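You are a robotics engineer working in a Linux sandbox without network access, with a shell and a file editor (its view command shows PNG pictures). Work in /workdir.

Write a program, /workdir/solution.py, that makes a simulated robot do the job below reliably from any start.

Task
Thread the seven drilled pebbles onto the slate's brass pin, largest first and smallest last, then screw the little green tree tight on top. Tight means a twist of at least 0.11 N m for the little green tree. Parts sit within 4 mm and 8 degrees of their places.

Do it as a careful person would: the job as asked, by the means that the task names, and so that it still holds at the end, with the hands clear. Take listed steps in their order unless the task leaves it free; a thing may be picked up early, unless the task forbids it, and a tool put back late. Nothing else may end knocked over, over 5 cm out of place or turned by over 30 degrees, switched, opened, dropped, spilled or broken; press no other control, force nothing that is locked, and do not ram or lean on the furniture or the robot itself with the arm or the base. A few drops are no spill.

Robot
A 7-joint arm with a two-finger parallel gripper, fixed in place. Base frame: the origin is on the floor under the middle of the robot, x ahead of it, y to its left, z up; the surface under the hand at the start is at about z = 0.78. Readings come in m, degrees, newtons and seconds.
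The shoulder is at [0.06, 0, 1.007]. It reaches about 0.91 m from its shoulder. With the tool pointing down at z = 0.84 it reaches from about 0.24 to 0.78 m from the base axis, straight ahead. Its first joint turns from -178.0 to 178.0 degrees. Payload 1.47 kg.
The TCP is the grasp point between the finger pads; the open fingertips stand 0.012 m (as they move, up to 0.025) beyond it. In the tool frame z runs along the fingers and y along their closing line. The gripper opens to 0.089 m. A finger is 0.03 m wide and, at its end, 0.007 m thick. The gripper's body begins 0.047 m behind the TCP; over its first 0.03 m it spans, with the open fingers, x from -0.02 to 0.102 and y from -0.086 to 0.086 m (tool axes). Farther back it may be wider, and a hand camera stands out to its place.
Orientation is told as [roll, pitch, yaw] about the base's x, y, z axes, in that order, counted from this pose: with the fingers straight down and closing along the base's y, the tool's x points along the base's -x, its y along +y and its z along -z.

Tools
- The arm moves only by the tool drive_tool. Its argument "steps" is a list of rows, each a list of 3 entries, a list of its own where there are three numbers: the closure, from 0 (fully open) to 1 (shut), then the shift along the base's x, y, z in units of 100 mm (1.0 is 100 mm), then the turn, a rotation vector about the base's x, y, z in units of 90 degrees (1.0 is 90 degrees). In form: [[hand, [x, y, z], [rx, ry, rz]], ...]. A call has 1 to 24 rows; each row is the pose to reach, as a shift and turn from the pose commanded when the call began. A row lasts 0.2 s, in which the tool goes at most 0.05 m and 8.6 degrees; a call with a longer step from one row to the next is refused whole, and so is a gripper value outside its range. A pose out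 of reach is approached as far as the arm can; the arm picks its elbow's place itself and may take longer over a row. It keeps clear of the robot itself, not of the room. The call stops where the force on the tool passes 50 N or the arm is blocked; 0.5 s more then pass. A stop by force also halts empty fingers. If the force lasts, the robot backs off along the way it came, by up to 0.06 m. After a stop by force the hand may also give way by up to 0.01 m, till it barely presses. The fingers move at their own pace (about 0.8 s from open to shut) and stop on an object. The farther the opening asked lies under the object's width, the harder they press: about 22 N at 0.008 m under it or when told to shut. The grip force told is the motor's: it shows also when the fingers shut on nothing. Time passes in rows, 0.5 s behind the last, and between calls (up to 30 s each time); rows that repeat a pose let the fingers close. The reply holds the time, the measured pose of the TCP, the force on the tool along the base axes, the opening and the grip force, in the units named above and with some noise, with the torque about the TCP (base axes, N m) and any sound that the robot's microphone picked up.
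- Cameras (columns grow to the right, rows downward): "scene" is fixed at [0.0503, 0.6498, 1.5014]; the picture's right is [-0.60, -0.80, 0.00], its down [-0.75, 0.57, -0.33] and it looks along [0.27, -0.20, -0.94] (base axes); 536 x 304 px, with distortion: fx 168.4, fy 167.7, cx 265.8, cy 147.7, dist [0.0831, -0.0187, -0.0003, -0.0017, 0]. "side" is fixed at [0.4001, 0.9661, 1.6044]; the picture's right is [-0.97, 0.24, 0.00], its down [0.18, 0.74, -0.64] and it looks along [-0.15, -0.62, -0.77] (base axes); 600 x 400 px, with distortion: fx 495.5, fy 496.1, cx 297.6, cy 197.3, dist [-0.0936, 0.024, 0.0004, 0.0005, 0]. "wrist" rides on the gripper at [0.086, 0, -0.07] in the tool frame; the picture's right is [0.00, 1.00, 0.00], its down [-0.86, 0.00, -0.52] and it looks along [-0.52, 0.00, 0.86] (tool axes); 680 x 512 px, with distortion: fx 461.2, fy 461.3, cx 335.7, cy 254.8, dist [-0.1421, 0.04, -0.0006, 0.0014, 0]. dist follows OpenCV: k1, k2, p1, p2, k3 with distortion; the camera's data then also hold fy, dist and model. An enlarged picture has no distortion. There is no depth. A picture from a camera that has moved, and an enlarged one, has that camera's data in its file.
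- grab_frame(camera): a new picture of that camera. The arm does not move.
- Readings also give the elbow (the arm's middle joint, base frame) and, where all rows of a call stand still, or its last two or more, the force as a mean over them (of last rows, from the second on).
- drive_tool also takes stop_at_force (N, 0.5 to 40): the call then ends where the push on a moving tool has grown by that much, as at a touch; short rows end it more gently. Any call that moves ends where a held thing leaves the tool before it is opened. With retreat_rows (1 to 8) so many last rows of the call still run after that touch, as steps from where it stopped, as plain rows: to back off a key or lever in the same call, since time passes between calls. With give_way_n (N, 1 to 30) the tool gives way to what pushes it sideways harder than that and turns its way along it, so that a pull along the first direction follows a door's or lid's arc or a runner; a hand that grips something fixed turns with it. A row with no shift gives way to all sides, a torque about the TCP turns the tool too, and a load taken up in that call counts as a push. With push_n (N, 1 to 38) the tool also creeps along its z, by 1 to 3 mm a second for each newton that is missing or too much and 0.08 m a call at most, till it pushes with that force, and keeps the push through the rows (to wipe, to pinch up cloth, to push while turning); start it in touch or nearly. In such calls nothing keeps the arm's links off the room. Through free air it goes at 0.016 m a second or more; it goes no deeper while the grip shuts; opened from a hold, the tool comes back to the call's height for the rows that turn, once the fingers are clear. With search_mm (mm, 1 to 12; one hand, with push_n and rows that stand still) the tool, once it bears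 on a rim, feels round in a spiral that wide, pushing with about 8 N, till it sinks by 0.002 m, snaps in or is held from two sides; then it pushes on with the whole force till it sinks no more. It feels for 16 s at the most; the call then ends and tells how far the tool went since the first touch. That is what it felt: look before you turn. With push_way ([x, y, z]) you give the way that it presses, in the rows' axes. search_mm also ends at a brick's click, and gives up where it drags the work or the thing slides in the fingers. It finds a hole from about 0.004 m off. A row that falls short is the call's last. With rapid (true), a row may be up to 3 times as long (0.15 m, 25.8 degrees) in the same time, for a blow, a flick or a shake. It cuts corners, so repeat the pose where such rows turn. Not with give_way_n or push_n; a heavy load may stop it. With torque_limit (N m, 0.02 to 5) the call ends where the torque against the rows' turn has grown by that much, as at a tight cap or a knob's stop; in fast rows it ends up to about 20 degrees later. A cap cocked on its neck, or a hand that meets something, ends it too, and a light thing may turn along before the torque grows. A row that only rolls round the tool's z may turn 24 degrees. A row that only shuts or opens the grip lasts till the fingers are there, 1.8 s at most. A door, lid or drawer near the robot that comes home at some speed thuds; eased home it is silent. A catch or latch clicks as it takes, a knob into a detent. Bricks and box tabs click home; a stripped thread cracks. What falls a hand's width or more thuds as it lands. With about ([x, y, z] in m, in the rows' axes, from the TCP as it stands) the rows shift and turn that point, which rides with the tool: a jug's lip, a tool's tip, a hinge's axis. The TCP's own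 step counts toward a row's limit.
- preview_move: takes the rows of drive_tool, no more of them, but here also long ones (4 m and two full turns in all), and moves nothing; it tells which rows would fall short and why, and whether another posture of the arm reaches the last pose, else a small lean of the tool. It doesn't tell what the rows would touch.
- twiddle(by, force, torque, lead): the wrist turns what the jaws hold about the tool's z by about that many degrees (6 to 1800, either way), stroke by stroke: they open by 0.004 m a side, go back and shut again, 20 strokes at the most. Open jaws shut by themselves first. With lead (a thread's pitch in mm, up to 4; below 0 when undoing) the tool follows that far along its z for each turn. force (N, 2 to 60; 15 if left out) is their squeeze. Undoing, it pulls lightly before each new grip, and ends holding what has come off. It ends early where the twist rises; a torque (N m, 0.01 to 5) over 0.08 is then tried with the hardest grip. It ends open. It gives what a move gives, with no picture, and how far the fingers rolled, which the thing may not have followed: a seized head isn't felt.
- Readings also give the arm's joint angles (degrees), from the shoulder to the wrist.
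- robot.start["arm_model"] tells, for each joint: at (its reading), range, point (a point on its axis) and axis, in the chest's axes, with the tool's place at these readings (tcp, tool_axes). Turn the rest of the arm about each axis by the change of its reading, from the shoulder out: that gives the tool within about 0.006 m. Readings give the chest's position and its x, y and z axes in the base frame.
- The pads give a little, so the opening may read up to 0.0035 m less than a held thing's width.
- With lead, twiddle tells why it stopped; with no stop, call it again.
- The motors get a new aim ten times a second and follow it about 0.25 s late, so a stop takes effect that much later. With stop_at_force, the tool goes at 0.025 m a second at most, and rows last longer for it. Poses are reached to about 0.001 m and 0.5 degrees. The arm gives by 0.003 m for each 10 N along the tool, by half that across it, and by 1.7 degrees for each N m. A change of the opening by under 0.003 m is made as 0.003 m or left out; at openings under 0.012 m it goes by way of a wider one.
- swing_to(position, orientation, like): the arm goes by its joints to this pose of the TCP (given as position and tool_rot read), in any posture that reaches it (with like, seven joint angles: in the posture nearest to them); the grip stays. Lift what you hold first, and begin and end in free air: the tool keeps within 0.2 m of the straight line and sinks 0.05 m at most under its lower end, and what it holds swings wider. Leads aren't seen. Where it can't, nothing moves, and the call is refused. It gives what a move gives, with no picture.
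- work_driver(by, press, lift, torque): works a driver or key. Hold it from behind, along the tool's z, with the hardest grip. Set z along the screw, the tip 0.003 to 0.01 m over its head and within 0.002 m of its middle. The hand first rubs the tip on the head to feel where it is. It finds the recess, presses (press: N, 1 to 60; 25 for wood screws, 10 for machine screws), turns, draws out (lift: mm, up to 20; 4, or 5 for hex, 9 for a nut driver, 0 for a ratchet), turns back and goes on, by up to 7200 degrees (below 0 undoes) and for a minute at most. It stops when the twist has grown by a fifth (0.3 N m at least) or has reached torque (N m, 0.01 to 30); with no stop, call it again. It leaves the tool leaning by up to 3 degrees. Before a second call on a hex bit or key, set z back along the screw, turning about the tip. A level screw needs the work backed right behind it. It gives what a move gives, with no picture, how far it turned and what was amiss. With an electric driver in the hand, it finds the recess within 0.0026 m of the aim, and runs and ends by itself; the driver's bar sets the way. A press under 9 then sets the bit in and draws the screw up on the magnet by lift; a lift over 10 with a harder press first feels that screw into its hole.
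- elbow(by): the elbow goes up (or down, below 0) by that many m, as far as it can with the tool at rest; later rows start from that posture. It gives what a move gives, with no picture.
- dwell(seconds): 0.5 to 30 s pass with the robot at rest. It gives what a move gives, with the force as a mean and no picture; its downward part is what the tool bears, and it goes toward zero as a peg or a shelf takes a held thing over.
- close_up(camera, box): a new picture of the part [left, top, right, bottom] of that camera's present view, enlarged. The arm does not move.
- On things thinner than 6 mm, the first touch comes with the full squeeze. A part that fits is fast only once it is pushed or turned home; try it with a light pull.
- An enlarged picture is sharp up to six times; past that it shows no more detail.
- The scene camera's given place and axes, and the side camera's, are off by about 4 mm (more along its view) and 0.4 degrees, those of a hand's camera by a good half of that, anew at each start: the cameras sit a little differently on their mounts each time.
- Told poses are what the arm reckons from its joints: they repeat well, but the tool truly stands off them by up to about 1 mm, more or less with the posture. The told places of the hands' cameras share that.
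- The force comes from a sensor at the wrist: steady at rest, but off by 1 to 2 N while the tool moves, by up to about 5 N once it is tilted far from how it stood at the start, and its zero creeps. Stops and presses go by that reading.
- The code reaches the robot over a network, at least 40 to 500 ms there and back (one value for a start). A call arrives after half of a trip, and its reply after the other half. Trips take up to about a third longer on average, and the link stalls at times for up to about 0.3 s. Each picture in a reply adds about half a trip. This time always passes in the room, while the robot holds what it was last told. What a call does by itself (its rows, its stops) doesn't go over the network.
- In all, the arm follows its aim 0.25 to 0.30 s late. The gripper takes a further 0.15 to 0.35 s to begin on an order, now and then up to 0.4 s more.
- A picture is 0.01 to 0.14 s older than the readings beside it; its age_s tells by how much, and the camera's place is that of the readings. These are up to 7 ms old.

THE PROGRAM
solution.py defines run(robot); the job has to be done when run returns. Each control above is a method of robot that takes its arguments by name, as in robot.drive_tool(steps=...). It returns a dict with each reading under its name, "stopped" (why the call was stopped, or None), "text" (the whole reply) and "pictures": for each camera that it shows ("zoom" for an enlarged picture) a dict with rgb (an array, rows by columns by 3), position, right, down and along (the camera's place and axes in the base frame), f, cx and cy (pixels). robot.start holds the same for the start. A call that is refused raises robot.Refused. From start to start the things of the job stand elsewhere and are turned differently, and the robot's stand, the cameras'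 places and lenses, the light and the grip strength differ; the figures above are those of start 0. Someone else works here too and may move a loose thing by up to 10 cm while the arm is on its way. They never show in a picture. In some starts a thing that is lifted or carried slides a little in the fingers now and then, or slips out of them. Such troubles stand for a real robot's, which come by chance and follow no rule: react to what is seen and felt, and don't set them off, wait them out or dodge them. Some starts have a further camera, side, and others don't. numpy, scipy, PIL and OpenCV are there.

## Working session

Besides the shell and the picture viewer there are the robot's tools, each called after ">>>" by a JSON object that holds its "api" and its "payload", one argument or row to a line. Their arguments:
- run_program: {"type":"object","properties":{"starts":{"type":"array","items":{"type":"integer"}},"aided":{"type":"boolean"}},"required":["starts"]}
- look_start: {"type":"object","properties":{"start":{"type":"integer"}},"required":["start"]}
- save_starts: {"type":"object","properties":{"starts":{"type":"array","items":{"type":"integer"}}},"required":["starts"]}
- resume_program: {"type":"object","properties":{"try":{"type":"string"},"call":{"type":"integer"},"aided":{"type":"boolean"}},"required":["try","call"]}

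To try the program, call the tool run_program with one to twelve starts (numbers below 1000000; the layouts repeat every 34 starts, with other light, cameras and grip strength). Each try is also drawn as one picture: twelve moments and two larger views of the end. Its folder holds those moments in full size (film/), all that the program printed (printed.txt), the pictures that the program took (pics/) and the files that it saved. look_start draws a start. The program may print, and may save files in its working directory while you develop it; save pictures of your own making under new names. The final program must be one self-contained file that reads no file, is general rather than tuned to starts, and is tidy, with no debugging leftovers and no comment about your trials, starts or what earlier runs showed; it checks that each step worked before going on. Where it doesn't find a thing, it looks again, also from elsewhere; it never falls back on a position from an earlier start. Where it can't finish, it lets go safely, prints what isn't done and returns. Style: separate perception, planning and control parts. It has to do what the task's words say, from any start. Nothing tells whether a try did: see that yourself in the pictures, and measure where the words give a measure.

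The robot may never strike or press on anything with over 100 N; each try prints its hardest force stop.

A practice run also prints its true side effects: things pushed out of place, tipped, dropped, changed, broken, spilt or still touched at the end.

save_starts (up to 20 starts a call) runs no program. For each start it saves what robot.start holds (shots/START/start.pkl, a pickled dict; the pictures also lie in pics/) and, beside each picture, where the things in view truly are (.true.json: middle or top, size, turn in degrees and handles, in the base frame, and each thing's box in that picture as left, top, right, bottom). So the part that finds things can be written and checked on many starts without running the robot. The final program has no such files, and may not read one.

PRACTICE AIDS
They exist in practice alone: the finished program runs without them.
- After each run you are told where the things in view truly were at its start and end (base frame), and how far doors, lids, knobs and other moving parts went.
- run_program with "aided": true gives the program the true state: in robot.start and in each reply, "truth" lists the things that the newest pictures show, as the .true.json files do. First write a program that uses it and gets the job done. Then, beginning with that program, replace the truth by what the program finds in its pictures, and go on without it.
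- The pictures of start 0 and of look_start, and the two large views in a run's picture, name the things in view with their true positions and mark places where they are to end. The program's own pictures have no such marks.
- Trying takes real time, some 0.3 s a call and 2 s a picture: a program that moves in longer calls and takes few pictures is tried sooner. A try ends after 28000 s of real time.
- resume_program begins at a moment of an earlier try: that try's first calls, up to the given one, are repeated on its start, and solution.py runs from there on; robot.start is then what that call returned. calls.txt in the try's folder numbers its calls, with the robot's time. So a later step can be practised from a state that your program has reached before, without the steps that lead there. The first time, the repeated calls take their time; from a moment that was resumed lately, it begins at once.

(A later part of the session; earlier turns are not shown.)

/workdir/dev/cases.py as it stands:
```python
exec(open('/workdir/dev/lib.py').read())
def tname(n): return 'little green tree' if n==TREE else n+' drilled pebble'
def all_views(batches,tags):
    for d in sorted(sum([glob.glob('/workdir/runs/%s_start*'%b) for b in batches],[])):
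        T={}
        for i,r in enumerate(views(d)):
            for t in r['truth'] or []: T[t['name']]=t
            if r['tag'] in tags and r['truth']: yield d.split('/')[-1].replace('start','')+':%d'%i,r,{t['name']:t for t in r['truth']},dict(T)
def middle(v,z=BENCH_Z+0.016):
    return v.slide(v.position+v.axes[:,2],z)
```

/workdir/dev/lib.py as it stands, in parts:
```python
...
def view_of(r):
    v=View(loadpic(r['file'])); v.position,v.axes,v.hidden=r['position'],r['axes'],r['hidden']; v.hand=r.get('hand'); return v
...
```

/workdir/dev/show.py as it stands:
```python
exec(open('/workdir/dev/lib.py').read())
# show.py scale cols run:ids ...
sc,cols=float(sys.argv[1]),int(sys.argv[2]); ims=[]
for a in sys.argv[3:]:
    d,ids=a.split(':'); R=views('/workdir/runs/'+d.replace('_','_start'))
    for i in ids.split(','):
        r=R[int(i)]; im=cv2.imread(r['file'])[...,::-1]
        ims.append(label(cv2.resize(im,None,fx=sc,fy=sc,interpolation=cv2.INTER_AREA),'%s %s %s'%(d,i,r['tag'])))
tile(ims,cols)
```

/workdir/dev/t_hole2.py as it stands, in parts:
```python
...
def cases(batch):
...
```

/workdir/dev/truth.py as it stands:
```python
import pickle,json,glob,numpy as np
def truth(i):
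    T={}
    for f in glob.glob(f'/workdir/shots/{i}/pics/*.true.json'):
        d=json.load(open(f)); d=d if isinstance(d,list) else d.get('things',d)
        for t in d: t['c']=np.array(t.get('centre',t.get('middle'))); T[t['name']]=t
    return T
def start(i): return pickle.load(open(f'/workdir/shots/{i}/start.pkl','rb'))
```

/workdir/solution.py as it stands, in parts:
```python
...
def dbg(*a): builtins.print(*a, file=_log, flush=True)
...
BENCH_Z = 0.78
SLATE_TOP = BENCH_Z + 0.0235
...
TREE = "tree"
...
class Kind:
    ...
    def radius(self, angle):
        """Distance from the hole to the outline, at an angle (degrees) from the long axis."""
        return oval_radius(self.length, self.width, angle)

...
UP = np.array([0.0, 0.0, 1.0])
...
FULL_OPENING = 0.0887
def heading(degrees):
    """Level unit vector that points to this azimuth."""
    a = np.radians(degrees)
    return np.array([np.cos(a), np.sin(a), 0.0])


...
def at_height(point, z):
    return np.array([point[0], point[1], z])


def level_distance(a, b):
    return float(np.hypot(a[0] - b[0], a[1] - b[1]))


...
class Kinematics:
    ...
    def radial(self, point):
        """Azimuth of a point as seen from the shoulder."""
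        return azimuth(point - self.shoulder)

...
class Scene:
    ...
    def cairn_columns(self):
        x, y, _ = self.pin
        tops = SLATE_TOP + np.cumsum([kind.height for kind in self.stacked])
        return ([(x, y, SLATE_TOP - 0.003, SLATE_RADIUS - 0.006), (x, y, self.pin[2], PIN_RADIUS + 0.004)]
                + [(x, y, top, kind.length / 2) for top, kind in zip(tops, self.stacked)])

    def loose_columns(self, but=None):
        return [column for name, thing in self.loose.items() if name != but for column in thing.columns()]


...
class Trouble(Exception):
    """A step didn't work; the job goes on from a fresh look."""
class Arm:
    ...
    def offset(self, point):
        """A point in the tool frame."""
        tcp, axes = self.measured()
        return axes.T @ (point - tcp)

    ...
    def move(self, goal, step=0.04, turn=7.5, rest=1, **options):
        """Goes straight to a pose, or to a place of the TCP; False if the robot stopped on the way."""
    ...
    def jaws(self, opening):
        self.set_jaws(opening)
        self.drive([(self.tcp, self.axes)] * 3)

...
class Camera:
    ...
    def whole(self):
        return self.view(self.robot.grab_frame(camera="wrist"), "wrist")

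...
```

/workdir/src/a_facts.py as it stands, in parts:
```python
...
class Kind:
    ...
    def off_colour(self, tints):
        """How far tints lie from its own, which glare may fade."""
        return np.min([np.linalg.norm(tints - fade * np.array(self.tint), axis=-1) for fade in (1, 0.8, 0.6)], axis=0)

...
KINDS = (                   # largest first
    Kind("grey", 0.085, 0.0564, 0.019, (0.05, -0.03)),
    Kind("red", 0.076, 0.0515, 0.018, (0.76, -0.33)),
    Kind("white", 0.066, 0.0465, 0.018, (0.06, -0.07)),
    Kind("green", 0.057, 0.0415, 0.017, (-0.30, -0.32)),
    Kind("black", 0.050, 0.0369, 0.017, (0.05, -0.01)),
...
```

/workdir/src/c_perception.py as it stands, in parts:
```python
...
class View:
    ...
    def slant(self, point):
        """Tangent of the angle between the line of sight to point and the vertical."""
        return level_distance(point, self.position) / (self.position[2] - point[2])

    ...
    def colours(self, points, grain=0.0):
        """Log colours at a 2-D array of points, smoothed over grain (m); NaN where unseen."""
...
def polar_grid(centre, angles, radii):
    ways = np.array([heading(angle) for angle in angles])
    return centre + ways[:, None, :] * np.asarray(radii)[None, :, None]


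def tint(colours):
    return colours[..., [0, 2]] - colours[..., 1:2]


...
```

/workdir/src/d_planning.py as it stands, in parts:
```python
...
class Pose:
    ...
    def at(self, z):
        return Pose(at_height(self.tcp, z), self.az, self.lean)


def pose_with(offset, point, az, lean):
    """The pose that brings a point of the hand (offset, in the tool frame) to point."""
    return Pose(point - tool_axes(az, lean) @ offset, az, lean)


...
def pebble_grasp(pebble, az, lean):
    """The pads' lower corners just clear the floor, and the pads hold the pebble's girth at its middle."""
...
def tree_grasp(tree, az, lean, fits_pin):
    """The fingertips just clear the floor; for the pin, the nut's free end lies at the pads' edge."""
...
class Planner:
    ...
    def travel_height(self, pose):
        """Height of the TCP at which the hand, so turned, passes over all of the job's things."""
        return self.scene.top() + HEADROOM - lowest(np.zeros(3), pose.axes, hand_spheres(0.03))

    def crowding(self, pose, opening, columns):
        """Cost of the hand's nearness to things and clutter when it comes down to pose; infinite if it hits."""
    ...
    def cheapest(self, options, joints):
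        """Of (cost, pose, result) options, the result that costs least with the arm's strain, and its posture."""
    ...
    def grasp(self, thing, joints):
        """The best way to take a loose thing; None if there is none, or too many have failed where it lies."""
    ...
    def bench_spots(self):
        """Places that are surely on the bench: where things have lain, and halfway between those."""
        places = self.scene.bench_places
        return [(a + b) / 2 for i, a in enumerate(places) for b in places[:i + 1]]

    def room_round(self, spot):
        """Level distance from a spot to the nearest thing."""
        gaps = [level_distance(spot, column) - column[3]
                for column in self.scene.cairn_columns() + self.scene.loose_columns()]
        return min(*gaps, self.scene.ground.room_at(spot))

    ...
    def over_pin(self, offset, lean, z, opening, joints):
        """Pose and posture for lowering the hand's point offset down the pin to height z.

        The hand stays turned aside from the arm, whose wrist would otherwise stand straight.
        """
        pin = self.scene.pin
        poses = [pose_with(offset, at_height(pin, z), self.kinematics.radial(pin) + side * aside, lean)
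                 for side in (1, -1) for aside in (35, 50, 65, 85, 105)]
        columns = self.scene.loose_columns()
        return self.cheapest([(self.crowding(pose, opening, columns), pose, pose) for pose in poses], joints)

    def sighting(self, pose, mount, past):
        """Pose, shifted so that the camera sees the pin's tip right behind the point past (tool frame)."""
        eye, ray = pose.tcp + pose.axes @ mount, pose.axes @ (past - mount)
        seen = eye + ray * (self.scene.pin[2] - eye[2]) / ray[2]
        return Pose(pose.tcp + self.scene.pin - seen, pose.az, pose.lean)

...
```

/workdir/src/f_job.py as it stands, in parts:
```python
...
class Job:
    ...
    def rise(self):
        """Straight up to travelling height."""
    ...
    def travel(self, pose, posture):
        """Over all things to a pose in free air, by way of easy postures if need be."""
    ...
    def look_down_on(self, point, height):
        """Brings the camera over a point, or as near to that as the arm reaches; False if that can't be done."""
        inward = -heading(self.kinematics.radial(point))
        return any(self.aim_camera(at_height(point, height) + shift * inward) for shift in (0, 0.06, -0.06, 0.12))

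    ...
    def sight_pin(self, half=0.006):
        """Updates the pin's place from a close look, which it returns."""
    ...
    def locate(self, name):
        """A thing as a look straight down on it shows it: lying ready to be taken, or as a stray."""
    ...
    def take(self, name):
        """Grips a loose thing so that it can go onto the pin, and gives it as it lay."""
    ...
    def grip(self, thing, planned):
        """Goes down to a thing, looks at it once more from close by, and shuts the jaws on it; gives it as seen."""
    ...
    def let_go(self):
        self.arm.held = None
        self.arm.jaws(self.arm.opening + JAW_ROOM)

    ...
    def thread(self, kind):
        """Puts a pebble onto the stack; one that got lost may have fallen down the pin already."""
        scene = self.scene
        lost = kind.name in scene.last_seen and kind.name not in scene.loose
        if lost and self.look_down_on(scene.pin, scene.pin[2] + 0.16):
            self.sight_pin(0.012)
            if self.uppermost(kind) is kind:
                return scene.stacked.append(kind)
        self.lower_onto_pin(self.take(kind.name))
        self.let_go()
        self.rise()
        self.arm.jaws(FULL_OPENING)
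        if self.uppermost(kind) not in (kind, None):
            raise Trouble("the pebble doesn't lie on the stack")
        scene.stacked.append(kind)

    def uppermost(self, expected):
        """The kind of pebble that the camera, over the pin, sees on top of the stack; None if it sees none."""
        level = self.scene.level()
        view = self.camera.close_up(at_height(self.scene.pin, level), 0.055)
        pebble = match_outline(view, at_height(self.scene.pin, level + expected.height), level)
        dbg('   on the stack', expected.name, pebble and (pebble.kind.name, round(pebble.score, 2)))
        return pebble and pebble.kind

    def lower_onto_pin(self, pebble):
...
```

```bash
cd /workdir && python3 - <<'E'
def sub(f,a,b):
    s=open(f).read(); assert s.count(a)==1,(f,a,s.count(a)); open(f,'w').write(s.replace(a,b))
D='src/d_planning.py'; J='src/f_job.py'
s=open(D).read(); i=s.index('        pin = self.scene.pin\n        poses = [pose_with'); j=s.index('    def sighting')
s=s[:i]+'''        pin, columns, options = self.scene.pin, self.scene.loose_columns(), []
        for side, aside in product((1, -1), (35, 50, 65, 85, 105)):
            pose = pose_with(offset, at_height(pin, z), self.kinematics.radial(pin) + side * aside, lean)
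            options.append((self.crowding(pose, opening, columns) + max(0, aside - 65) / 40, pose, pose))
        return self.cheapest(options, joints)

'''+s[j:]
open(D,'w').write(s)
sub(J,'''        if lost and self.look_down_on(scene.pin, scene.pin[2] + 0.16):
            self.sight_pin(0.012)
            if self.uppermost(kind) is kind:
                return scene.stacked.append(kind)
        self.lower_onto_pin(self.take(kind.name))
        self.let_go()
        self.rise()
        self.arm.jaws(FULL_OPENING)
        if self.uppermost(kind) not in (kind, None):
            raise Trouble("the pebble doesn't lie on the stack")
        scene.stacked.append(kind)
''','''        if not (lost and self.is_threaded(kind)):
            self.lower_onto_pin(self.take(kind.name))
            self.let_go()
            self.rise()
            self.arm.jaws(FULL_OPENING)
            if self.uppermost(kind) not in (kind, None):
                raise Trouble("the pebble doesn't lie on the stack")
        scene.stacked.append(kind)

    def is_threaded(self, kind):
        if not self.look_down_on(self.scene.pin, self.scene.pin[2] + 0.16):
            return False
        self.sight_pin(0.012)
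        return self.uppermost(kind) is kind
''')
E
cat > dev/odd.py <<'E'


def misplace(job, name, mode, rng):
    arm, scene, P = job.arm, job.scene, job.planner
    thing = job.locate(name); home = thing.place
    if isinstance(thing, Stray): return
    cols = scene.cairn_columns() + scene.loose_columns(but=name)
    if mode in ('edge', 'down'):
        gs = [tree_grasp(thing, thing.yaw + 180, -35, False)] if name == TREE else [pebble_grasp(thing, thing.yaw + t, -35) for t in (90, 270)]
        g, q = P.cheapest([(P.crowding(g.pose, g.opening, cols), g.pose, g) for g in gs], arm.joints)
        if g is None: mode = 'rim'
        else: g = replace(g, joints=q)
    if mode not in ('edge', 'down'): g = P.grasp(thing, arm.joints)
    if g is None: return
    thing = job.grip(thing, g); g = arm.held
    mid = arm.offset(thing.place - (0 if name == TREE else thing.kind.height / 2) * UP)
    job.rise()
    opts = []
    for _ in range(60):
        az = rng.uniform(0, 360); lean = g.pose.lean; way = heading(az)
        half = 0.02 if name == TREE else thing.kind.width / 2
        hand = az + 180 + rng.uniform(-70, 70)
        if mode == 'slate': p = at_height(scene.pin, SLATE_TOP + (0.024 if name == TREE else 0.013)) + ((0.045 if scene.stacked else 0.012) + half * 0.6) * way
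        elif mode == 'rim': p = at_height(scene.pin, SLATE_TOP + (0.024 if name == TREE else 0.013)) + rng.uniform(0.068, 0.078) * way
        elif mode == 'other':
            o = [t for n, t in scene.loose.items() if n != TREE]
            if not o: mode = 'rim'; continue
            o = o[rng.integers(len(o))]; p = at_height(o.place, BENCH_Z + 0.031) + (o.kind.radius(az - o.yaw) + 0.006) * way
        else:
            sp = [s for s in P.bench_spots() if P.room_round(s) > 0.07]; p = sp[rng.integers(len(sp))]
            lean = {'edge': 55, 'down': 65, 'up': lean + 80}[mode]
            p = at_height(p, BENCH_Z + {'edge': half, 'down': 0.044, 'up': 0.033}[mode] - 0.002)
        pose = pose_with(mid, p, hand, lean)
        if mode == 'up': pose = pose.at(pose.tcp[2] + 0.03); lean = 70
        opts.append((P.crowding(pose.at(pose.tcp[2] + 0.004), g.opening, scene.cairn_columns() + scene.loose_columns()) + rng.uniform(0, 2), pose, pose))
    pose, q = P.cheapest(opts, arm.joints)
    if pose is None: return
    job.travel(pose.at(P.travel_height(pose)), q)
    arm.move(pose, step=0.005, stop_at_force=3)
    job.let_go(); job.rise()
    _truth.pop('little green tree' if name == TREE else name + ' drilled pebble', None)
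    job.look_down_on(pose.tcp, 1.1); job.camera.whole()
    t = _truth.get('little green tree' if name == TREE else name + ' drilled pebble')
    dbg('!! MISPLACED', name, mode, t and (t['centre'], t['tilt'], 'from pin %.3f' % level_distance(t['centre'], scene.pin)), 'view', len(_views) - 1)
    scene.last_seen[name] = home


_persist = Job.persist
def persist(self, step, *a):
    if step.__name__ in ('thread', 'fit_tree'):
        name = a[0].name if a else TREE
        rng = np.random.default_rng(int(abs(self.scene.pin[0]) * 1e3) * 10 + len(self.scene.stacked))
        mode = rng.choice(['down', 'down', 'slate', 'rim'] if name == TREE else ['slate', 'rim', 'other'] + ['edge'] * (name != 'grey'))
        try: misplace(self, name, mode, rng)
        except (Trouble, self.robot.Refused, ValueError) as t: dbg('!! misplace failed', t)
    return _persist(self, step, *a)
Job.persist = persist
E
dev/build.sh && cat dev/odd.py >> solution.py && python3 -m py_compile solution.py
```

```text
1696 solution.py
```

>>> {"api": "run_program", "payload": {
  "starts": [4,12,20],
  "aided": true
}}

```text
start 4: the program ran to its end; ended at 1218 s after 625 calls; force stops 0; side effects: none; picture: runs/026_start4/film.png
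truly, at the start (base frame, m): slate cairn base middle [0.369, 0.453, 0.857], turned -45.0 degrees; grey drilled pebble middle [0.354, 0.292, 0.789], turned -91.0 degrees; red drilled pebble middle [0.254, 0.579, 0.789], turned -134.0 degrees; white drilled pebble middle [0.175, 0.452, 0.789], turned 134.0 degrees; green drilled pebble middle [0.575, 0.259, 0.788], turned -65.0 degrees; black drilled pebble middle [0.465, 0.36, 0.788], turned 162.0 degrees; yellow drilled pebble middle [0.508, 0.409, 0.788], turned 118.0 degrees; blue drilled pebble middle [0.258, 0.695, 0.788], turned 53.0 degrees; little green tree middle [0.464, 0.565, 0.799], turned -129.0 degrees
truly, at the end (base frame, m): slate cairn base middle [0.369, 0.453, 0.857], turned -45.0 degrees; grey drilled pebble middle [0.369, 0.452, 0.813], turned -60.0 degrees; red drilled pebble middle [0.369, 0.454, 0.831], turned -149.0 degrees; white drilled pebble middle [0.367, 0.453, 0.849], turned -7.0 degrees; green drilled pebble middle [0.368, 0.454, 0.867], turned -97.0 degrees; black drilled pebble middle [0.435, 0.426, 0.8], turned 164.0 degrees; yellow drilled pebble middle [0.522, 0.411, 0.788], turned 81.0 degrees; blue drilled pebble middle [0.258, 0.695, 0.788], turned 53.0 degrees; little green tree middle [0.464, 0.565, 0.799], turned -128.0 degrees
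truly, parts that move: coiler crank turns from 0 (shut) to 360 (open) degrees: 0 at the start, 0 to 0 on the way, 0 at the end; start key of the curing cabinet slides from 0 (shut) to 2 (open) mm: -0 at the start, -0 to -0 on the way, -0 at the end; coiler reel turns from 0 (shut) to 360 (open) degrees: 0 at the start, 0 to 0 on the way, 0 at the end; turntable switch slides from 0 (shut) to 16 (open) mm: 0 at the start, 0 to 0 on the way, 0 at the end; bead scale tare button slides from 0 (shut) to 2 (open) mm: -0 at the start, -0 to -0 on the way, -0 at the end; curing cabinet door turns from 0 (shut) to 100 (open) degrees: 0 at the start, 0 to 0 on the way, 0 at the end
Not done, as the black one is nowhere to be seen. Not on the pin: black, yellow, blue, tree. The tree is not screwed tight.

start 12: the program ran to its end; ended at 956 s after 528 calls; force stops 0; side effects: none; picture: runs/026_start12/film.png
truly, at the start (base frame, m): slate cairn base middle [0.455, 0.524, 0.857], turned -21.0 degrees; grey drilled pebble middle [0.423, 0.291, 0.789], turned -139.0 degrees; red drilled pebble middle [0.154, 0.714, 0.789], turned 7.0 degrees; white drilled pebble middle [0.162, 0.459, 0.789], turned -178.0 degrees; green drilled pebble middle [0.261, 0.413, 0.788], turned -72.0 degrees; black drilled pebble middle [0.487, 0.211, 0.788], turned 80.0 degrees; yellow drilled pebble middle [0.237, 0.548, 0.788], turned -103.0 degrees; blue drilled pebble middle [0.317, 0.471, 0.788], turned 60.0 degrees; little green tree middle [0.149, 0.576, 0.799], turned -112.0 degrees
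truly, at the end (base frame, m): slate cairn base middle [0.455, 0.524, 0.857], turned -21.0 degrees; grey drilled pebble middle [0.453, 0.523, 0.813], turned -168.0 degrees; red drilled pebble middle [0.453, 0.523, 0.831], turned 19.0 degrees; white drilled pebble middle [0.454, 0.522, 0.849], turned -162.0 degrees; green drilled pebble middle [0.454, 0.523, 0.867], turned -92.0 degrees; black drilled pebble middle [0.383, 0.547, 0.799], turned -3.0 degrees; yellow drilled pebble middle [0.237, 0.548, 0.788], turned -103.0 degrees; blue drilled pebble middle [0.317, 0.471, 0.788], turned 60.0 degrees; little green tree middle [0.149, 0.576, 0.799], turned -112.0 degrees
truly, parts that move: coiler crank turns from 0 (shut) to 360 (open) degrees: 0 at the start, 0 to 0 on the way, 0 at the end; coiler reel turns from 0 (shut) to 360 (open) degrees: 0 at the start, 0 to 0 on the way, 0 at the end; curing cabinet door turns from 0 (shut) to 100 (open) degrees: 0 at the start, 0 to 0 on the way, 0 at the end; turntable switch slides from 0 (shut) to 16 (open) mm: 0 at the start, 0 to 0 on the way, 0 at the end; bead scale tare button slides from 0 (shut) to 2 (open) mm: -0 at the start, -0 to -0 on the way, -0 at the end
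Not done, as the black one is nowhere to be seen. Not on the pin: black, yellow, blue, tree. The tree is not screwed tight.

start 20: the program ran to its end; ended at 550 s after 291 calls; force stops 0; side effects: none; picture: runs/026_start20/film.png
truly, at the start (base frame, m): slate cairn base middle [0.385, 0.532, 0.857], turned 56.0 degrees; grey drilled pebble middle [0.126, 0.516, 0.789], turned -26.0 degrees; red drilled pebble middle [0.343, 0.663, 0.789], turned 43.0 degrees; white drilled pebble middle [0.277, 0.58, 0.789], turned 43.0 degrees; green drilled pebble middle [0.588, 0.304, 0.788], turned -88.0 degrees; black drilled pebble middle [0.479, 0.424, 0.788], turned 136.0 degrees; yellow drilled pebble middle [0.242, 0.477, 0.788], turned -162.0 degrees; blue drilled pebble middle [0.237, 0.698, 0.788], turned 56.0 degrees; little green tree middle [0.36, 0.347, 0.799], turned 66.0 degrees
truly, at the end (base frame, m): slate cairn base middle [0.385, 0.532, 0.857], turned 56.0 degrees; grey drilled pebble middle [0.346, 0.614, 0.789], turned 36.0 degrees; red drilled pebble middle [0.34, 0.672, 0.789], turned 37.0 degrees; white drilled pebble middle [0.276, 0.58, 0.789], turned 43.0 degrees; green drilled pebble middle [0.588, 0.304, 0.788], turned -88.0 degrees; black drilled pebble middle [0.479, 0.424, 0.788], turned 136.0 degrees; yellow drilled pebble middle [0.242, 0.477, 0.788], turned -162.0 degrees; blue drilled pebble middle [0.237, 0.698, 0.788], turned 56.0 degrees; little green tree middle [0.36, 0.347, 0.799], turned 66.0 degrees; coiler crank middle [0.454, 0.684, 0.899], turned to 0.0 degrees (shut 0.0, open 360.0)
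truly, parts that move: coiler crank turns from 0 (shut) to 360 (open) degrees: 0 at the start, 0 to 0 on the way, 0 at the end; coiler reel turns from 0 (shut) to 360 (open) degrees: 0 at the start, 0 to 0 on the way, 0 at the end; turntable switch slides from 0 (shut) to 16 (open) mm: 0 at the start, 0 to 0 on the way, 0 at the end
Not done, as it lies awkwardly. Not on the pin: grey, red, white, green, black, yellow, blue, tree. The tree is not screwed tight.
```

```bash
cd /workdir && for s in 4 12 20; do echo "--- $s"; grep -E '^(!!|==|   strays|   on the stack)' runs/026_start$s/log.txt | cut -c1-260 | head -70; done
```

```text
--- 4
== survey
== calibrate
!! MISPLACED grey rim ([0.419, 0.393, 0.803], 26, 'from pin 0.078') view 14
== thread grey
   on the stack grey None
!! trouble: it isn't where it was
== thread grey
!! trouble: it isn't where it was
== thread grey
!! trouble: it isn't where it was
== thread grey
!! trouble: it isn't where it was
== thread grey
!! push Stray(place=array([0.4216, 0.3921, 0.785 ]), yaw=111.0, length=0.085, width=0.0564, score=0.23155903740775807) Pose(tcp=array([0.4018, 0.3444, 0.8128]), az=150, lean=45) [0.026 0.045 0.   ]
!! trouble: it lies awkwardly
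== thread grey
   on the stack grey None
!! push Stray(place=array([0.4622, 0.4208, 0.785 ]), yaw=102.0, length=0.085, width=0.0564, score=0.6411842848892783) Pose(tcp=array([0.4329, 0.3767, 0.8134]), az=150, lean=25) [0.026 0.045 0.   ]
!! trouble: it lies awkwardly
== thread grey
   on the stack grey None
!! not down
   on the stack grey None
!! MISPLACED red other ([0.141, 0.477, 0.8], 28, 'from pin 0.229') view 46
== thread red
   on the stack red None
   strays [([0.144, 0.477], 0.85, True)]
   strays [([0.142, 0.477], 0.86, True)]
!! push Stray(place=array([0.142 , 0.4771, 0.801 ]), yaw=np.float64(24.0), length=np.float64(0.076), width=np.float64(0.049350000000000005), score=0.8647202253341675) Pose(tcp=array([0.1145, 0.4359, 0.8294]), az=150, lean=25) [0.026 0.045 0.   ]
!! trouble: it lies awkwardly
== thread red
   on the stack red None
   on the stack red ('red', 0.27)
!! MISPLACED white other ([0.472, 0.324, 0.797], 30, 'from pin 0.165') view 62
== thread white
   on the stack white ('red', 0.15)
   strays [([0.411, 0.421], 0.67, True), ([0.463, 0.322], 0.65, True)]
   strays [([0.471, 0.361], 0.73, True)]
!! not down
!! not down
!! not down
!! trouble: the pebble doesn't go down the pin
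== thread white
   on the stack white ('red', 0.17)
   on the stack white ('white', 0.41)
!! MISPLACED green slate ([0.423, 0.388, 0.798], 29, 'from pin 0.085') view 89
== thread green
   on the stack green ('white', 0.44)
   strays []
!! not down
!! not down
!! not down
!! trouble: the pebble doesn't go down the pin
== thread green
   on the stack green ('white', 0.42)
!! trouble: it slipped out of the fingers
== thread green
   on the stack green ('white', 0.47)
   on the stack green ('green', 0.43)
!! MISPLACED black slate ([0.435, 0.426, 0.8], 42, 'from pin 0.072') view 121
== thread black
   on the stack black ('green', 0.38)
   strays [([0.438, 0.426], 0.82, True)]
   strays [([0.441, 0.426], 0.83, True), ([0.243, 0.23], 0.69, True)]
   strays []
   strays [([0.437, 0.427], 0.81, True), ([0.734, 0.508], 0.7, True), ([0.743, 0.577], 0.68, False), ([0.854, 0.505], 0.67, False)]
   strays [([0.744, 0.577], 0.71, False)]
   strays []
   strays []
   strays [([0.436, 0.427], 0.73, True)]
--- 12
== survey
!! refused 4
!! refused 3
!! refused 2
!! refused 1
!! refused 0
!! refused 4
!! refused 3
!! refused 2
!! refused 1
!! refused 0
!! refused 4
!! refused 3
!! refused 2
!! refused 1
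!! refused 0
!! refused 4
!! refused 3
!! refused 2
!! refused 1
!! refused 0
!! refused 4
!! refused 3
!! refused 2
!! refused 1
!! refused 0
!! refused 4
!! refused 3
!! refused 2
!! refused 1
!! refused 0
!! refused 4
!! refused 3
!! refused 2
!! refused 1
!! refused 0
!! refused 4
!! refused 3
!! refused 2
!! refused 1
!! refused 0
== calibrate
!! refused 4
!! MISPLACED grey rim ([0.442, 0.436, 0.798], 17, 'from pin 0.088') view 14
== thread grey
   on the stack grey None
!! push Stray(place=array([0.4412, 0.4349, 0.785 ]), yaw=30.0, length=0.085, width=0.0564, score=0.4111750538514928) Pose(tcp=array([0.4958, 0.4349, 0.8094]), az=270, lean=0) [-0.052  0.     0.   ]
!! trouble: it lies awkwardly
== thread grey
   on the stack grey None
   on the stack grey ('grey', 0.23)
!! MISPLACED red slate ([0.365, 0.534, 0.799], 22, 'from pin 0.089') view 30
== thread red
   on the stack red None
   strays []
   strays []
!! trouble: it isn't where it was
== thread red
!! trouble: it isn't where it was
== thread red
!! trouble: it isn't where it was
== thread red
!! trouble: it isn't where it was
== thread red
!! push Stray(place=array([0.363 , 0.5353, 0.785 ]), yaw=147.0, length=0.076, width=0.0515, score=0.1990378347840705) Pose(tcp=array([0.363 , 0.4889, 0.8094]), az=180, lean=0) [0.    0.052 0.   ]
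!! trouble: it lies awkwardly
== thread red
   on the stack red None
!! push Stray(place=array([0.353, 0.557, 0.785]), yaw=174.0, length=0.076, width=0.0515, score=0.45419925109282316) Pose(tcp=array([0.3464, 0.516 , 0.8128]), az=0, lean=45) [0.    0.052 0.   ]
!! trouble: it lies awkwardly
--- 20
== survey
== calibrate
!! MISPLACED grey rim ([0.344, 0.603, 0.797], 22, 'from pin 0.082') view 14
== thread grey
   on the stack grey None
!! push Stray(place=array([0.3411, 0.6057, 0.785 ]), yaw=42.0, length=0.085, width=0.0564, score=0.2166613191589226) Pose(tcp=array([0.2924, 0.5777, 0.8309]), az=120, lean=0) [0.045 0.026 0.   ]
!! trouble: it lies awkwardly
== thread grey
   on the stack grey None
!! push Stray(place=array([0.3445, 0.6146, 0.785 ]), yaw=36.0, length=0.085, width=0.0564, score=0.6249877385141789) Pose(tcp=array([0.2907, 0.6179, 0.8349]), az=90, lean=25) [0.052 0.    0.   ]
!! trouble: it lies awkwardly
== thread grey
   on the stack grey None
!! push Stray(place=array([0.3443, 0.6152, 0.785 ]), yaw=36.0, length=0.085, width=0.0564, score=0.607943114591297) Pose(tcp=array([0.2905, 0.6152, 0.8309]), az=-90, lean=0) [0.052 0.    0.   ]
!! trouble: it lies awkwardly
== thread grey
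   on the stack grey None
!! push Stray(place=array([0.3448, 0.615 , 0.785 ]), yaw=36.0, length=0.085, width=0.0564, score=0.628535690734008) Pose(tcp=array([0.3481, 0.5644, 0.8349]), az=0, lean=25) [0.    0.052 0.   ]
!! trouble: it lies awkwardly
== thread grey
   on the stack grey None
!! push Stray(place=array([0.3449, 0.6151, 0.785 ]), yaw=36.0, length=0.085, width=0.0564, score=0.6188827591683698) Pose(tcp=array([0.3173, 0.5673, 0.8309]), az=150, lean=0) [0.026 0.045 0.   ]
!! trouble: it lies awkwardly
== thread grey
   on the stack grey None
!! push Stray(place=array([0.3443, 0.6151, 0.785 ]), yaw=36.0, length=0.085, width=0.0564, score=0.6245741181138179) Pose(tcp=array([0.2994, 0.6334, 0.8343]), az=420, lean=45) [ 0.045 -0.026  0.   ]
!! trouble: it lies awkwardly
== thread grey
   on the stack grey None
!! push Stray(place=array([0.3447, 0.6154, 0.785 ]), yaw=36.0, length=0.085, width=0.0564, score=0.6236133924678536) Pose(tcp=array([0.3113, 0.5709, 0.8343]), az=-30, lean=45) [0.026 0.045 0.   ]
!! trouble: the hand can't rise
== thread grey
!! trouble: the pin isn't where it was
== thread grey
   on the stack grey None
!! push Stray(place=array([0.3444, 0.6142, 0.785 ]), yaw=36.0, length=0.085, width=0.0564, score=0.6162523327591916) Pose(tcp=array([0.3444, 0.5636, 0.8309]), az=0, lean=0) [0.    0.052 0.   ]
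!! trouble: it lies awkwardly
== thread grey
   on the stack grey None
!! push Stray(place=array([0.3441, 0.6149, 0.785 ]), yaw=36.0, length=0.085, width=0.0564, score=0.6249753769305747) Pose(tcp=array([0.3375, 0.5643, 0.8343]), az=0, lean=45) [0.    0.052 0.   ]
!! trouble: it lies awkwardly
== thread grey
   on the stack grey None
!! push Stray(place=array([0.3444, 0.6144, 0.785 ]), yaw=36.0, length=0.085, width=0.0564, score=0.6117718092023509) Pose(tcp=array([0.2906, 0.6144, 0.8309]), az=90, lean=0) [0.052 0.    0.   ]
!! trouble: it lies awkwardly
== thread grey
   on the stack grey None
!! push Stray(place=array([0.344 , 0.6152, 0.785 ]), yaw=36.0, length=0.085, width=0.0564, score=0.6118683511447913) Pose(tcp=array([0.304 , 0.6421, 0.8349]), az=420, lean=25) [ 0.045 -0.026  0.   ]
!! trouble: it lies awkwardly
== thread grey
   on the stack grey None
!! push Stray(place=array([0.3442, 0.6141, 0.785 ]), yaw=36.0, length=0.085, width=0.0564, score=0.6154016772618429) Pose(tcp=array([0.3376, 0.6647, 0.8343]), az=360, lean=45) [-0.    -0.052  0.   ]
!! trouble: it lies awkwardly
== thread grey
   on the stack grey None
!! push Stray(place=array([0.3441, 0.6153, 0.785 ]), yaw=36.0, length=0.085, width=0.0564, score=0.6024475347751581) Pose(tcp=array([0.3165, 0.6499, 0.8343]), az=390, lean=45) [ 0.026 -0.045  0.   ]
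!! trouble: it lies awkwardly
== thread grey
   on the stack grey None
!! push Stray(place=array([0.3441, 0.6145, 0.785 ]), yaw=36.0, length=0.085, width=0.0564, score=0.6186100957980275) Pose(tcp=array([0.2952, 0.5863, 0.8309]), az=120, lean=0) [0.045 0.026 0.   ]
!! trouble: it lies awkwardly
== thread grey
   on the stack grey None
!! push Stray(place=array([0.3444, 0.6145, 0.785 ]), yaw=36.0, length=0.085, width=0.0564, score=0.6223111547858764) Pose(tcp=array([0.3605, 0.5734, 0.8343]), az=30, lean=45) [-0.026  0.045  0.   ]
!! trouble: it lies awkwardly
```

```bash
cd /workdir && echo; grep -E '^(!!|==|   strays|   on the stack)' runs/026_start12/log.txt | cut -c1-200 | sed -n '70,110p'; echo; sed -n 1,30p runs/026_start12/log.txt | cut -c1-220; grep -n "^view" runs/026_start4/log.txt | sed -n '120,128p'; grep -n -B8 -A3 "can't rise" runs/026_start20/log.txt | cut -c1-220; python3 dev/show.py 0.6 3 026_4:14,62,89,121,124 026_12:14,30 026_20:14,22
```

```text
!! trouble: it lies awkwardly
== thread red
   on the stack red None
   on the stack red ('red', 0.41)
!! MISPLACED white edge ([0.363, 0.379, 0.803], 90, 'from pin 0.171') view 60
== thread white
   on the stack white ('red', 0.3)
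   strays [([0.366, 0.381], 0.72, True)]
   strays [([0.363, 0.381], 0.92, True)]
!! push Stray(place=array([0.3634, 0.3809, 0.801 ]), yaw=np.float64(48.0), length=np.float64(0.07128000000000001), width=np.float64(0.02337), score=0.9161600470542908) Pose(tcp=array([0.3369, 0.3962, 
!! trouble: it lies awkwardly
== thread white
   on the stack white ('red', 0.24)
!! trouble: it slipped out of the fingers
== thread white
   on the stack white ('red', 0.3)
   on the stack white ('white', 0.49)
!! misplace failed it isn't where it was
== thread green
   on the stack green ('green', 0.43)
!! MISPLACED black rim ([0.383, 0.547, 0.799], 39, 'from pin 0.074') view 89
== thread black
   on the stack black ('green', 0.24)
   strays []
   strays []
   strays [([0.743, 0.578], 0.74, False), ([0.736, 0.508], 0.69, False)]
   strays []
   strays []
   strays [([0.382, 0.549], 0.85, True), ([0.175, 0.279], 0.66, True)]
   strays [([0.384, 0.549], 0.86, True)]
   strays []
   strays [([0.384, 0.547], 0.81, True), ([0.733, 0.515], 0.75, False), ([0.742, 0.58], 0.66, False)]
   strays []
   strays []
   strays [([0.38, 0.549], 0.66, True)]
   strays [([0.217, 0.85], 0.7, False)]
   strays []
   strays []
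!! no route
!! no route
!! refused 4

== survey
   route 1
!! refused 4
swing 1.7 [-0.1422, 0.4328, 1.0832] [10.4, 11.4, -31.3] F [-0.3, -0.3, 0.0] M [0.03, -0.04, 0.01] op 0.0888 q [103, -13, 12, 116, 0, 62, -33] [107. -13.   9. 116.  -1.  61. -32.]   
!! refused 3
swing 3.2 [-0.1337, 0.4186, 1.0902] [8.8, 21.4, -47.0] F [0.4, -0.3, -0.1] M [0.04, 0.07, 0.04] op 0.0888 q [106, -21, 8, 126, 1, 52, -18] [109. -21.   6. 126.  -0.  52. -16.]   
!! refused 2
swing 4.5 [-0.1299, 0.4102, 1.0928] [5.7, 26.7, -55.5] F [0.0, -0.5, -0.2] M [0.08, 0.0, 0.02] op 0.0888 q [108, -26, 6, 131, 2, 47, -10] [111. -26.   4. 131.   1.  48.  -9.]   
!! refused 1
!! refused 0
   route 1
swing 6.1 [-0.1423, 0.4359, 1.0805] [0.2, 14.9, -65.2] F [-0.4, -0.1, -0.2] M [0.02, -0.06, -0.01] op 0.0888 q [111, -12, 4, 115, 1, 61, 0] [115. -12.  -0. 115.  -0.  61.   0.]   
   route 1
!! refused 4
swing 7.4 [-0.1346, 0.4199, 1.0897] [0.7, 23.3, -64.9] F [0.1, -0.3, -0.2] M [0.06, 0.02, 0.03] op 0.0888 q [110, -21, 4, 126, 1, 52, -1] [113. -21.   2. 126.   0.  52.  -0.]   
!! refused 3
swing 8.7 [-0.1302, 0.4113, 1.0926] [0.6, 27.2, -65.0] F [0.3, -0.5, -0.3] M [0.1, 0.04, 0.04] op 0.0888 q [110, -25, 4, 131, 2, 47, -1] [113. -25.   2. 131.   1.  47.  -0.]   
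!! refused 2
!! refused 1
!! refused 0
   route 1
swing 10.5 [-0.1426, 0.4354, 1.0802] [0.1, 15.0, -65.2] F [0.2, -0.2, -0.2] M [0.04, 0.03, 0.03] op 0.0888 q [110, -12, 5, 115, 1, 61, -1] [115. -12.  -0. 115.  -0.  61.   0.]   
   route 1
!! refused 4
swing 11.8 [-0.1343, 0.42, 1.0896] [0.6, 23.3, -65.0] F [0.1, -0.5, -0.2] M [0.07, 0.01, 0.02] op 0.0888 q [109, -21, 5, 126, 2, 52, -1] [112. -21.   2. 126.   1.  52.  -0.]   
!! refused 3
swing 13.0 [-0.1298, 0.4115, 1.0924] [0.4, 27.0, -65.1] F [0.2, -0.6, -0.2] M [0.1, 0.04, 0.01] op 0.0888 q [110, -25, 4, 131, 3, 48, -2] [112. -25.   2. 131.   1.  47.  -1.]   
!! refused 2
!! refused 1
!! refused 0
932:view 119 locate 977.4 drift [-0.3 -0.2  0.8]
940:view 120 grip 990.4 drift [0.5 0.8 0.6]
957:view 121 misplace 1021.0 drift [-0.5  0.1  0.4]
962:view 122 sight_pin 1022.6 drift [-0.2 -0.3  0.3]
965:view 123 uppermost 1022.6 drift [ 0.2 -0.3  0.3]
969:view 124 views_round 1024.9 drift [ 0.2 -0.2  0.4]
974:view 125 overviews 1032.7 drift [-0.   0.  -0.4]
980:view 126 locate 1044.9 drift [-0.2  0.2 -0.2]
985:view 127 overviews 1052.7 drift [-0.2  0.2 -0.2]
308-   route 2
309-swing 274.9 [0.3204, 0.575, 0.9932] [6.2, 19.0, -154.1] F [-0.2, 0.0, 0.1] M [0.01, 0.0, -0.04] op 0.0888 q [72, 24, -1, 85, -20, 64, 54] [ 72.  24.  -1.  84. -19.  64.  54.]   
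310-swing 277.0 [0.3118, 0.5704, 0.9898] [-0.3, 44.8, 149.8] F [-0.3, -0.3, 0.3] M [0.02, 0.02, -0.04] op 0.0888 q [83, 44, -3, 58, -39, 95, 113] [ 83.  44.  -2.  58. -40.  96. 113.]   
311-drive 279.4 [0.3117, 0.5706, 0.9895] [-0.2, 44.8, 150.0] F [0.0, -0.2, 0.2] M [0.0, 0.03, -0.08] op 0.0 q [83, 44, -3, 58, -39, 95, 113]    
312-drive 285.0 [0.3117, 0.5707, 0.8725] [-0.2, 44.9, 149.9] F [-0.1, -0.1, 0.4] M [0.01, 0.04, -0.07] op 0.0 q [83, 48, -3, 68, -40, 84, 122] {'stop_at_force': 4}   
313-drive 287.4 [0.3116, 0.5709, 0.8345] [-0.2, 44.8, 149.9] F [-0.3, -0.3, 0.4] M [0.02, 0.03, -0.05] op 0.0 q [82, 52, -3, 69, -40, 80, 125] {'stop_at_force': 4}   
314-drive 291.9 [0.3378, 0.615, 0.8338] [-0.2, 44.8, 149.9] F [-0.2, -0.1, 0.5] M [0.0, 0.02, -0.07] op 0.0 q [81, 68, -4, 41, -38, 89, 116] {'stop_at_force': 4}   
315-drive 293.7 [0.3374, 0.6133, 0.9366] [-0.1, 45.0, 150.0] F [-0.1, -0.1, 0.2] M [-0.01, 0.02, -0.08] op 0.0 q [82, 71, -7, 21, -36, 103, 105]   OUT 
316:!! trouble: the hand can't rise
317-== thread grey
318-drive 295.4 [0.3375, 0.6131, 0.9368] [0.0, 45.0, 150.0] F [-0.1, -0.1, 0.0] M [-0.02, 0.01, -0.08] op 0.0159 q [82, 70, -7, 21, -36, 103, 105]    
319-drive 296.6 [0.3374, 0.6116, 0.9463] [-0.1, 44.7, 150.0] F [-0.1, -0.4, 0.2] M [0.03, 0.02, -0.05] op 0.0159 q [86, 67, -22, 28, -23, 99, 103]   OUT 
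```

View /workdir/dev/a.jpg

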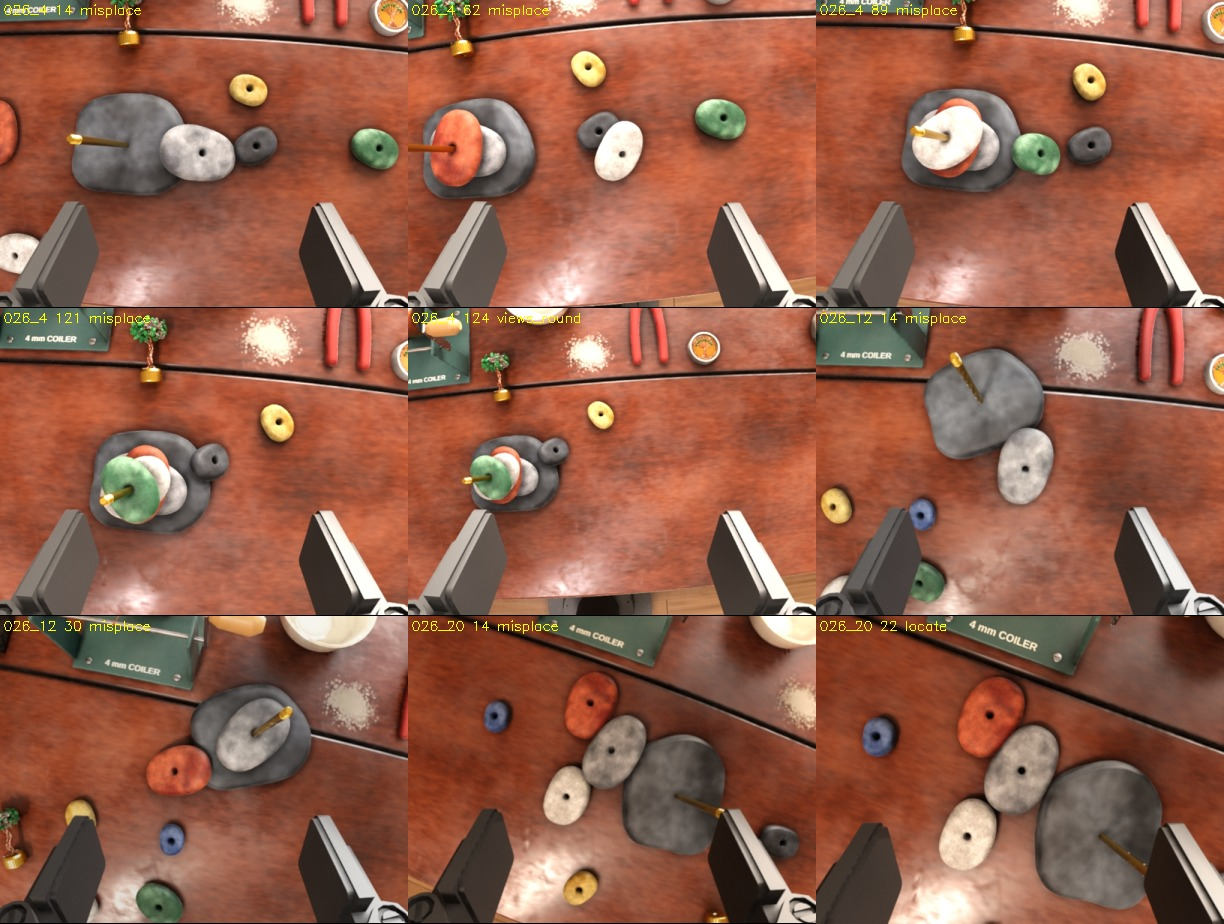

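```bash
cd /workdir && sed -n 969,984p runs/026_start4/log.txt | cut -c1-170; cat > dev/t_off.py <<'E'
exec(open('/workdir/dev/cases.py').read())
import collections
K={k.name:k for k in KINDS}; D=collections.defaultdict(list)
def face(v,c):
    radii=np.arange(0.006,0.0125,0.0005); col=v.colours(polar_grid(np.array([c[0],c[1],BENCH_Z+0.012]),np.arange(0,360,5.),radii),0.0003)
    if np.isnan(col).mean()>0.3: return None
    return np.nanmedian(tint(col),axis=(0,1)),np.nanmedian(col[...,1])
for n,r,now,T in all_views(['021','022','025','026','018'],('overviews','look_again','locate','grip')):
    v=view_of(r)
    for k in KINDS:
        t=now.get(tname(k.name))
        if t and t['centre'][2]<0.7895 and v.slant(np.array(t['centre']))<0.7:
            f=face(v,t['centre'])
            if f: D[k.name].append((*f[0],f[1],*[o.off_colour(f[0]) for o in KINDS]))
for k in D:
    A=np.array(D[k]); print(k,len(A)); print(np.percentile(A,(0,1,5,50,95,99,100),axis=0).round(2))
E
python3 dev/t_off.py 2>&1 | grep -v -i warn
```

```text
view 124 views_round 1024.9 drift [ 0.2 -0.2  0.4]
   seen blue [0.4398 0.427  0.795 ] yaw 177 score 0.37 err [ 181.8 -268. ] yaw -56 tilt 0 z 0.788
   strays [([0.438, 0.426], 0.82, True)]
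   route 1
swing 1032.7 [0.396, 0.2875, 1.0945] [0.0, 31.3, -139.3] F [0.8, -0.1, -0.3] M [0.05, 0.05, 0.04] op 0.0888 q [40, -30, 0, 136, 1, 43, -1] [ 41. -30.   0. 136.  -0.  43. 
view 125 overviews 1032.7 drift [-0.   0.  -0.4]
   seen blue [0.4407 0.4284 0.795 ] yaw 144 score 0.40 err [ 182.7 -266.6] yaw -89 tilt 0 z 0.788
   strays [([0.441, 0.426], 0.83, True), ([0.243, 0.23], 0.69, True)]
   route 2
swing 1042.8 [0.3073, 0.2446, 1.0449] [20.6, 73.8, -120.3] F [0.5, -0.7, -0.1] M [0.05, 0.0, 0.08] op 0.0888 q [50, -63, -17, 172, -130, 9, 111] [  48.  -62.  -15.  171. 
swing 1044.9 [0.22, 0.2005, 0.995] [0.1, 31.3, -128.5] F [1.0, 0.1, -0.2] M [0.02, 0.09, 0.06] op 0.0888 q [21, -45, 11, 149, -155, -48, 147] [  26.  -44.    9.  148. -15
view 126 locate 1044.9 drift [-0.2  0.2 -0.2]
   strays []
   route 2
swing 1048.6 [0.3989, 0.322, 1.0451] [20.8, 75.2, -121.6] F [0.5, -0.8, 0.0] M [0.05, 0.0, 0.09] op 0.0888 q [47, -27, -3, 150, -158, 20, 154] [  45.  -27.   -1.  150. -1
swing 1052.7 [0.5783, 0.4446, 1.095] [0.1, 31.3, -139.1] F [1.0, -0.1, 0.3] M [0.03, 0.1, 0.06] op 0.0888 q [40, 18, 1, 86, 0, 45, 0] [41. 18. -0. 86. -0. 45.  0.]   
Traceback (most recent call last):
  File "/workdir/dev/t_off.py", line 8, in <module>
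    for n,r,now,T in all_views(['021','022','025','026','018'],('overviews','look_again','locate','grip')):
                     ~~~~~~~~~^^^^^^^^^^^^^^^^^^^^^^^^^^^^^^^^^^^^^^^^^^^^^^^^^^^^^^^^^^^^^^^^^^^^^^^^^^^^
  File "<string>", line 6, in all_views
  File "<string>", line 19, in views
FileNotFoundError: [Errno 2] No such file or directory: '/workdir/runs/018_start11/views.pkl'
```

```bash
cd /workdir && sed -i "s/,'018'\]/]/" dev/t_off.py && python3 dev/t_off.py 2>&1 | grep -v -i warn; cat dev/data.py | head -30; ls runs | cut -c1-3 | uniq -c | tr '\n' ' '
```

```text
grey 165
[[-0.03 -0.16  4.44  0.    0.32  0.    0.23  0.    0.2   0.14]
 [-0.01 -0.12  4.55  0.01  0.33  0.    0.24  0.    0.24  0.15]
 [-0.   -0.11  4.91  0.01  0.34  0.01  0.25  0.01  0.25  0.16]
 [ 0.05 -0.04  5.14  0.03  0.44  0.03  0.29  0.04  0.34  0.24]
 [ 0.12  0.04  5.35  0.11  0.5   0.09  0.31  0.13  0.42  0.35]
 [ 0.13  0.04  5.4   0.12  0.52  0.1   0.32  0.14  0.42  0.36]
 [ 0.14  0.05  5.42  0.16  0.52  0.12  0.33  0.17  0.43  0.39]]
green 125
[[-0.45 -0.5   4.18  0.34  0.68  0.33  0.    0.34  0.36  0.4 ]
 [-0.43 -0.44  4.38  0.35  0.69  0.34  0.01  0.36  0.36  0.45]
 [-0.37 -0.41  4.46  0.38  0.72  0.37  0.01  0.39  0.38  0.47]
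 [-0.3  -0.32  4.87  0.45  0.77  0.44  0.04  0.46  0.44  0.56]
 [-0.24 -0.22  5.11  0.53  0.84  0.52  0.12  0.54  0.51  0.64]
 [-0.23 -0.19  5.2   0.56  0.9   0.55  0.15  0.57  0.57  0.67]
 [-0.22 -0.16  5.21  0.56  0.91  0.56  0.18  0.57  0.58  0.71]]
black 152
[[-0.02 -0.16  3.55  0.    0.31  0.    0.24  0.    0.2   0.1 ]
 [-0.02 -0.1   3.81  0.    0.36  0.01  0.25  0.    0.26  0.1 ]
 [-0.01 -0.09  4.03  0.01  0.37  0.01  0.26  0.01  0.27  0.12]
 [ 0.06 -0.02  4.51  0.02  0.44  0.04  0.3   0.03  0.34  0.24]
 [ 0.1   0.08  4.77  0.1   0.53  0.13  0.32  0.1   0.46  0.31]
 [ 0.12  0.09  4.91  0.12  0.55  0.14  0.34  0.11  0.47  0.33]
 [ 0.15  0.09  4.94  0.16  0.55  0.14  0.34  0.18  0.47  0.4 ]]
red 138
[[ 0.55 -0.49  3.8   0.53  0.    0.51  0.73  0.54  0.43  0.73]
 [ 0.57 -0.47  4.02  0.57  0.01  0.55  0.76  0.58  0.44  0.76]
 [ 0.59 -0.44  4.12  0.59  0.01  0.56  0.77  0.6   0.45  0.79]
 [ 0.67 -0.33  4.7   0.7   0.06  0.67  0.87  0.71  0.52  0.9 ]
 [ 0.81 -0.24  4.93  0.86  0.12  0.83  1.02  0.87  0.62  1.06]
 [ 0.86 -0.2   4.97  0.92  0.17  0.89  1.08  0.93  0.66  1.13]
 [ 0.92 -0.2   4.98  0.98  0.23  0.96  1.14  0.99  0.71  1.19]]
yellow 191
[[ 0.   -0.82  4.67  0.27  0.38  0.24  0.21  0.29  0.    0.48]
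 [ 0.   -0.75  4.72  0.32  0.38  0.29  0.24  0.34  0.01  0.53]
 [ 0.04 -0.66  4.91  0.39  0.39  0.35  0.33  0.41  0.02  0.62]
 [ 0.17 -0.53  5.33  0.51  0.45  0.47  0.49  0.53  0.05  0.74]
 [ 0.25 -0.42  5.53  0.66  0.51  0.62  0.63  0.68  0.14  0.89]
 [ 0.3  -0.35  5.57  0.76  0.57  0.72  0.73  0.78  0.17  1.  ]
 [ 0.33 -0.3   5.57  0.84  0.62  0.8   0.8   0.86  0.25  1.07]]
blue 181
[[-0.16  0.17  4.01  0.2   0.62  0.23  0.38  0.19  0.56  0.  ]
 [-0.15  0.18  4.11  0.21  0.63  0.24  0.39  0.2   0.57  0.  ]
 [-0.13  0.19  4.2   0.22  0.63  0.24  0.4   0.21  0.58  0.01]
 [-0.09  0.25  4.81  0.29  0.71  0.32  0.45  0.28  0.65  0.02]
 [-0.03  0.31  5.1   0.36  0.77  0.38  0.5   0.35  0.71  0.04]
 [-0.03  0.34  5.13  0.39  0.8   0.41  0.53  0.38  0.74  0.06]
 [-0.03  0.34  5.21  0.4   0.81  0.43  0.54  0.39  0.76  0.08]]
white 131
[[-0.   -0.22  4.87  0.    0.29  0.    0.2   0.    0.15  0.19]
 [ 0.   -0.17  4.91  0.    0.33  0.    0.21  0.01  0.19  0.19]
 [ 0.   -0.14  5.03  0.01  0.34  0.01  0.23  0.01  0.22  0.19]
 [ 0.04 -0.05  5.48  0.03  0.44  0.04  0.27  0.05  0.32  0.25]
 [ 0.12 -0.    5.57  0.13  0.5   0.09  0.31  0.15  0.38  0.37]
 [ 0.13 -0.    5.57  0.16  0.5   0.12  0.32  0.18  0.38  0.39]
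 [ 0.17  0.    5.57  0.22  0.5   0.18  0.35  0.24  0.38  0.46]]
import pickle,glob,json,os,re,numpy as np,cv2
from truth import truth,start
def loadpic(f):
    d=json.load(open(f[:-4]+'.json')); p={k:(np.array(v) if isinstance(v,list) else v) for k,v in d.items()}
    p['rgb']=cv2.imread(f)[...,::-1].copy(); return p
def runs(pat='01[78]'):
    for d in sorted(glob.glob(f'/workdir/runs/{pat}_start*')):
        yield d,int(d.split('start')[-1])
def pics(d,kind):
    return [f for f in sorted(glob.glob(f'{d}/pics/*_{kind}.png')) if '/000_' not in f]
      1 003       1 004       1 005       1 006       1 007       1 008       1 009       1 010       1 011       1 012       1 013       1 014       1 015       1 016       2 017      12 018       2 019       2 020       2 021      12 022       1 023       1 024       6 025       3 026 
```

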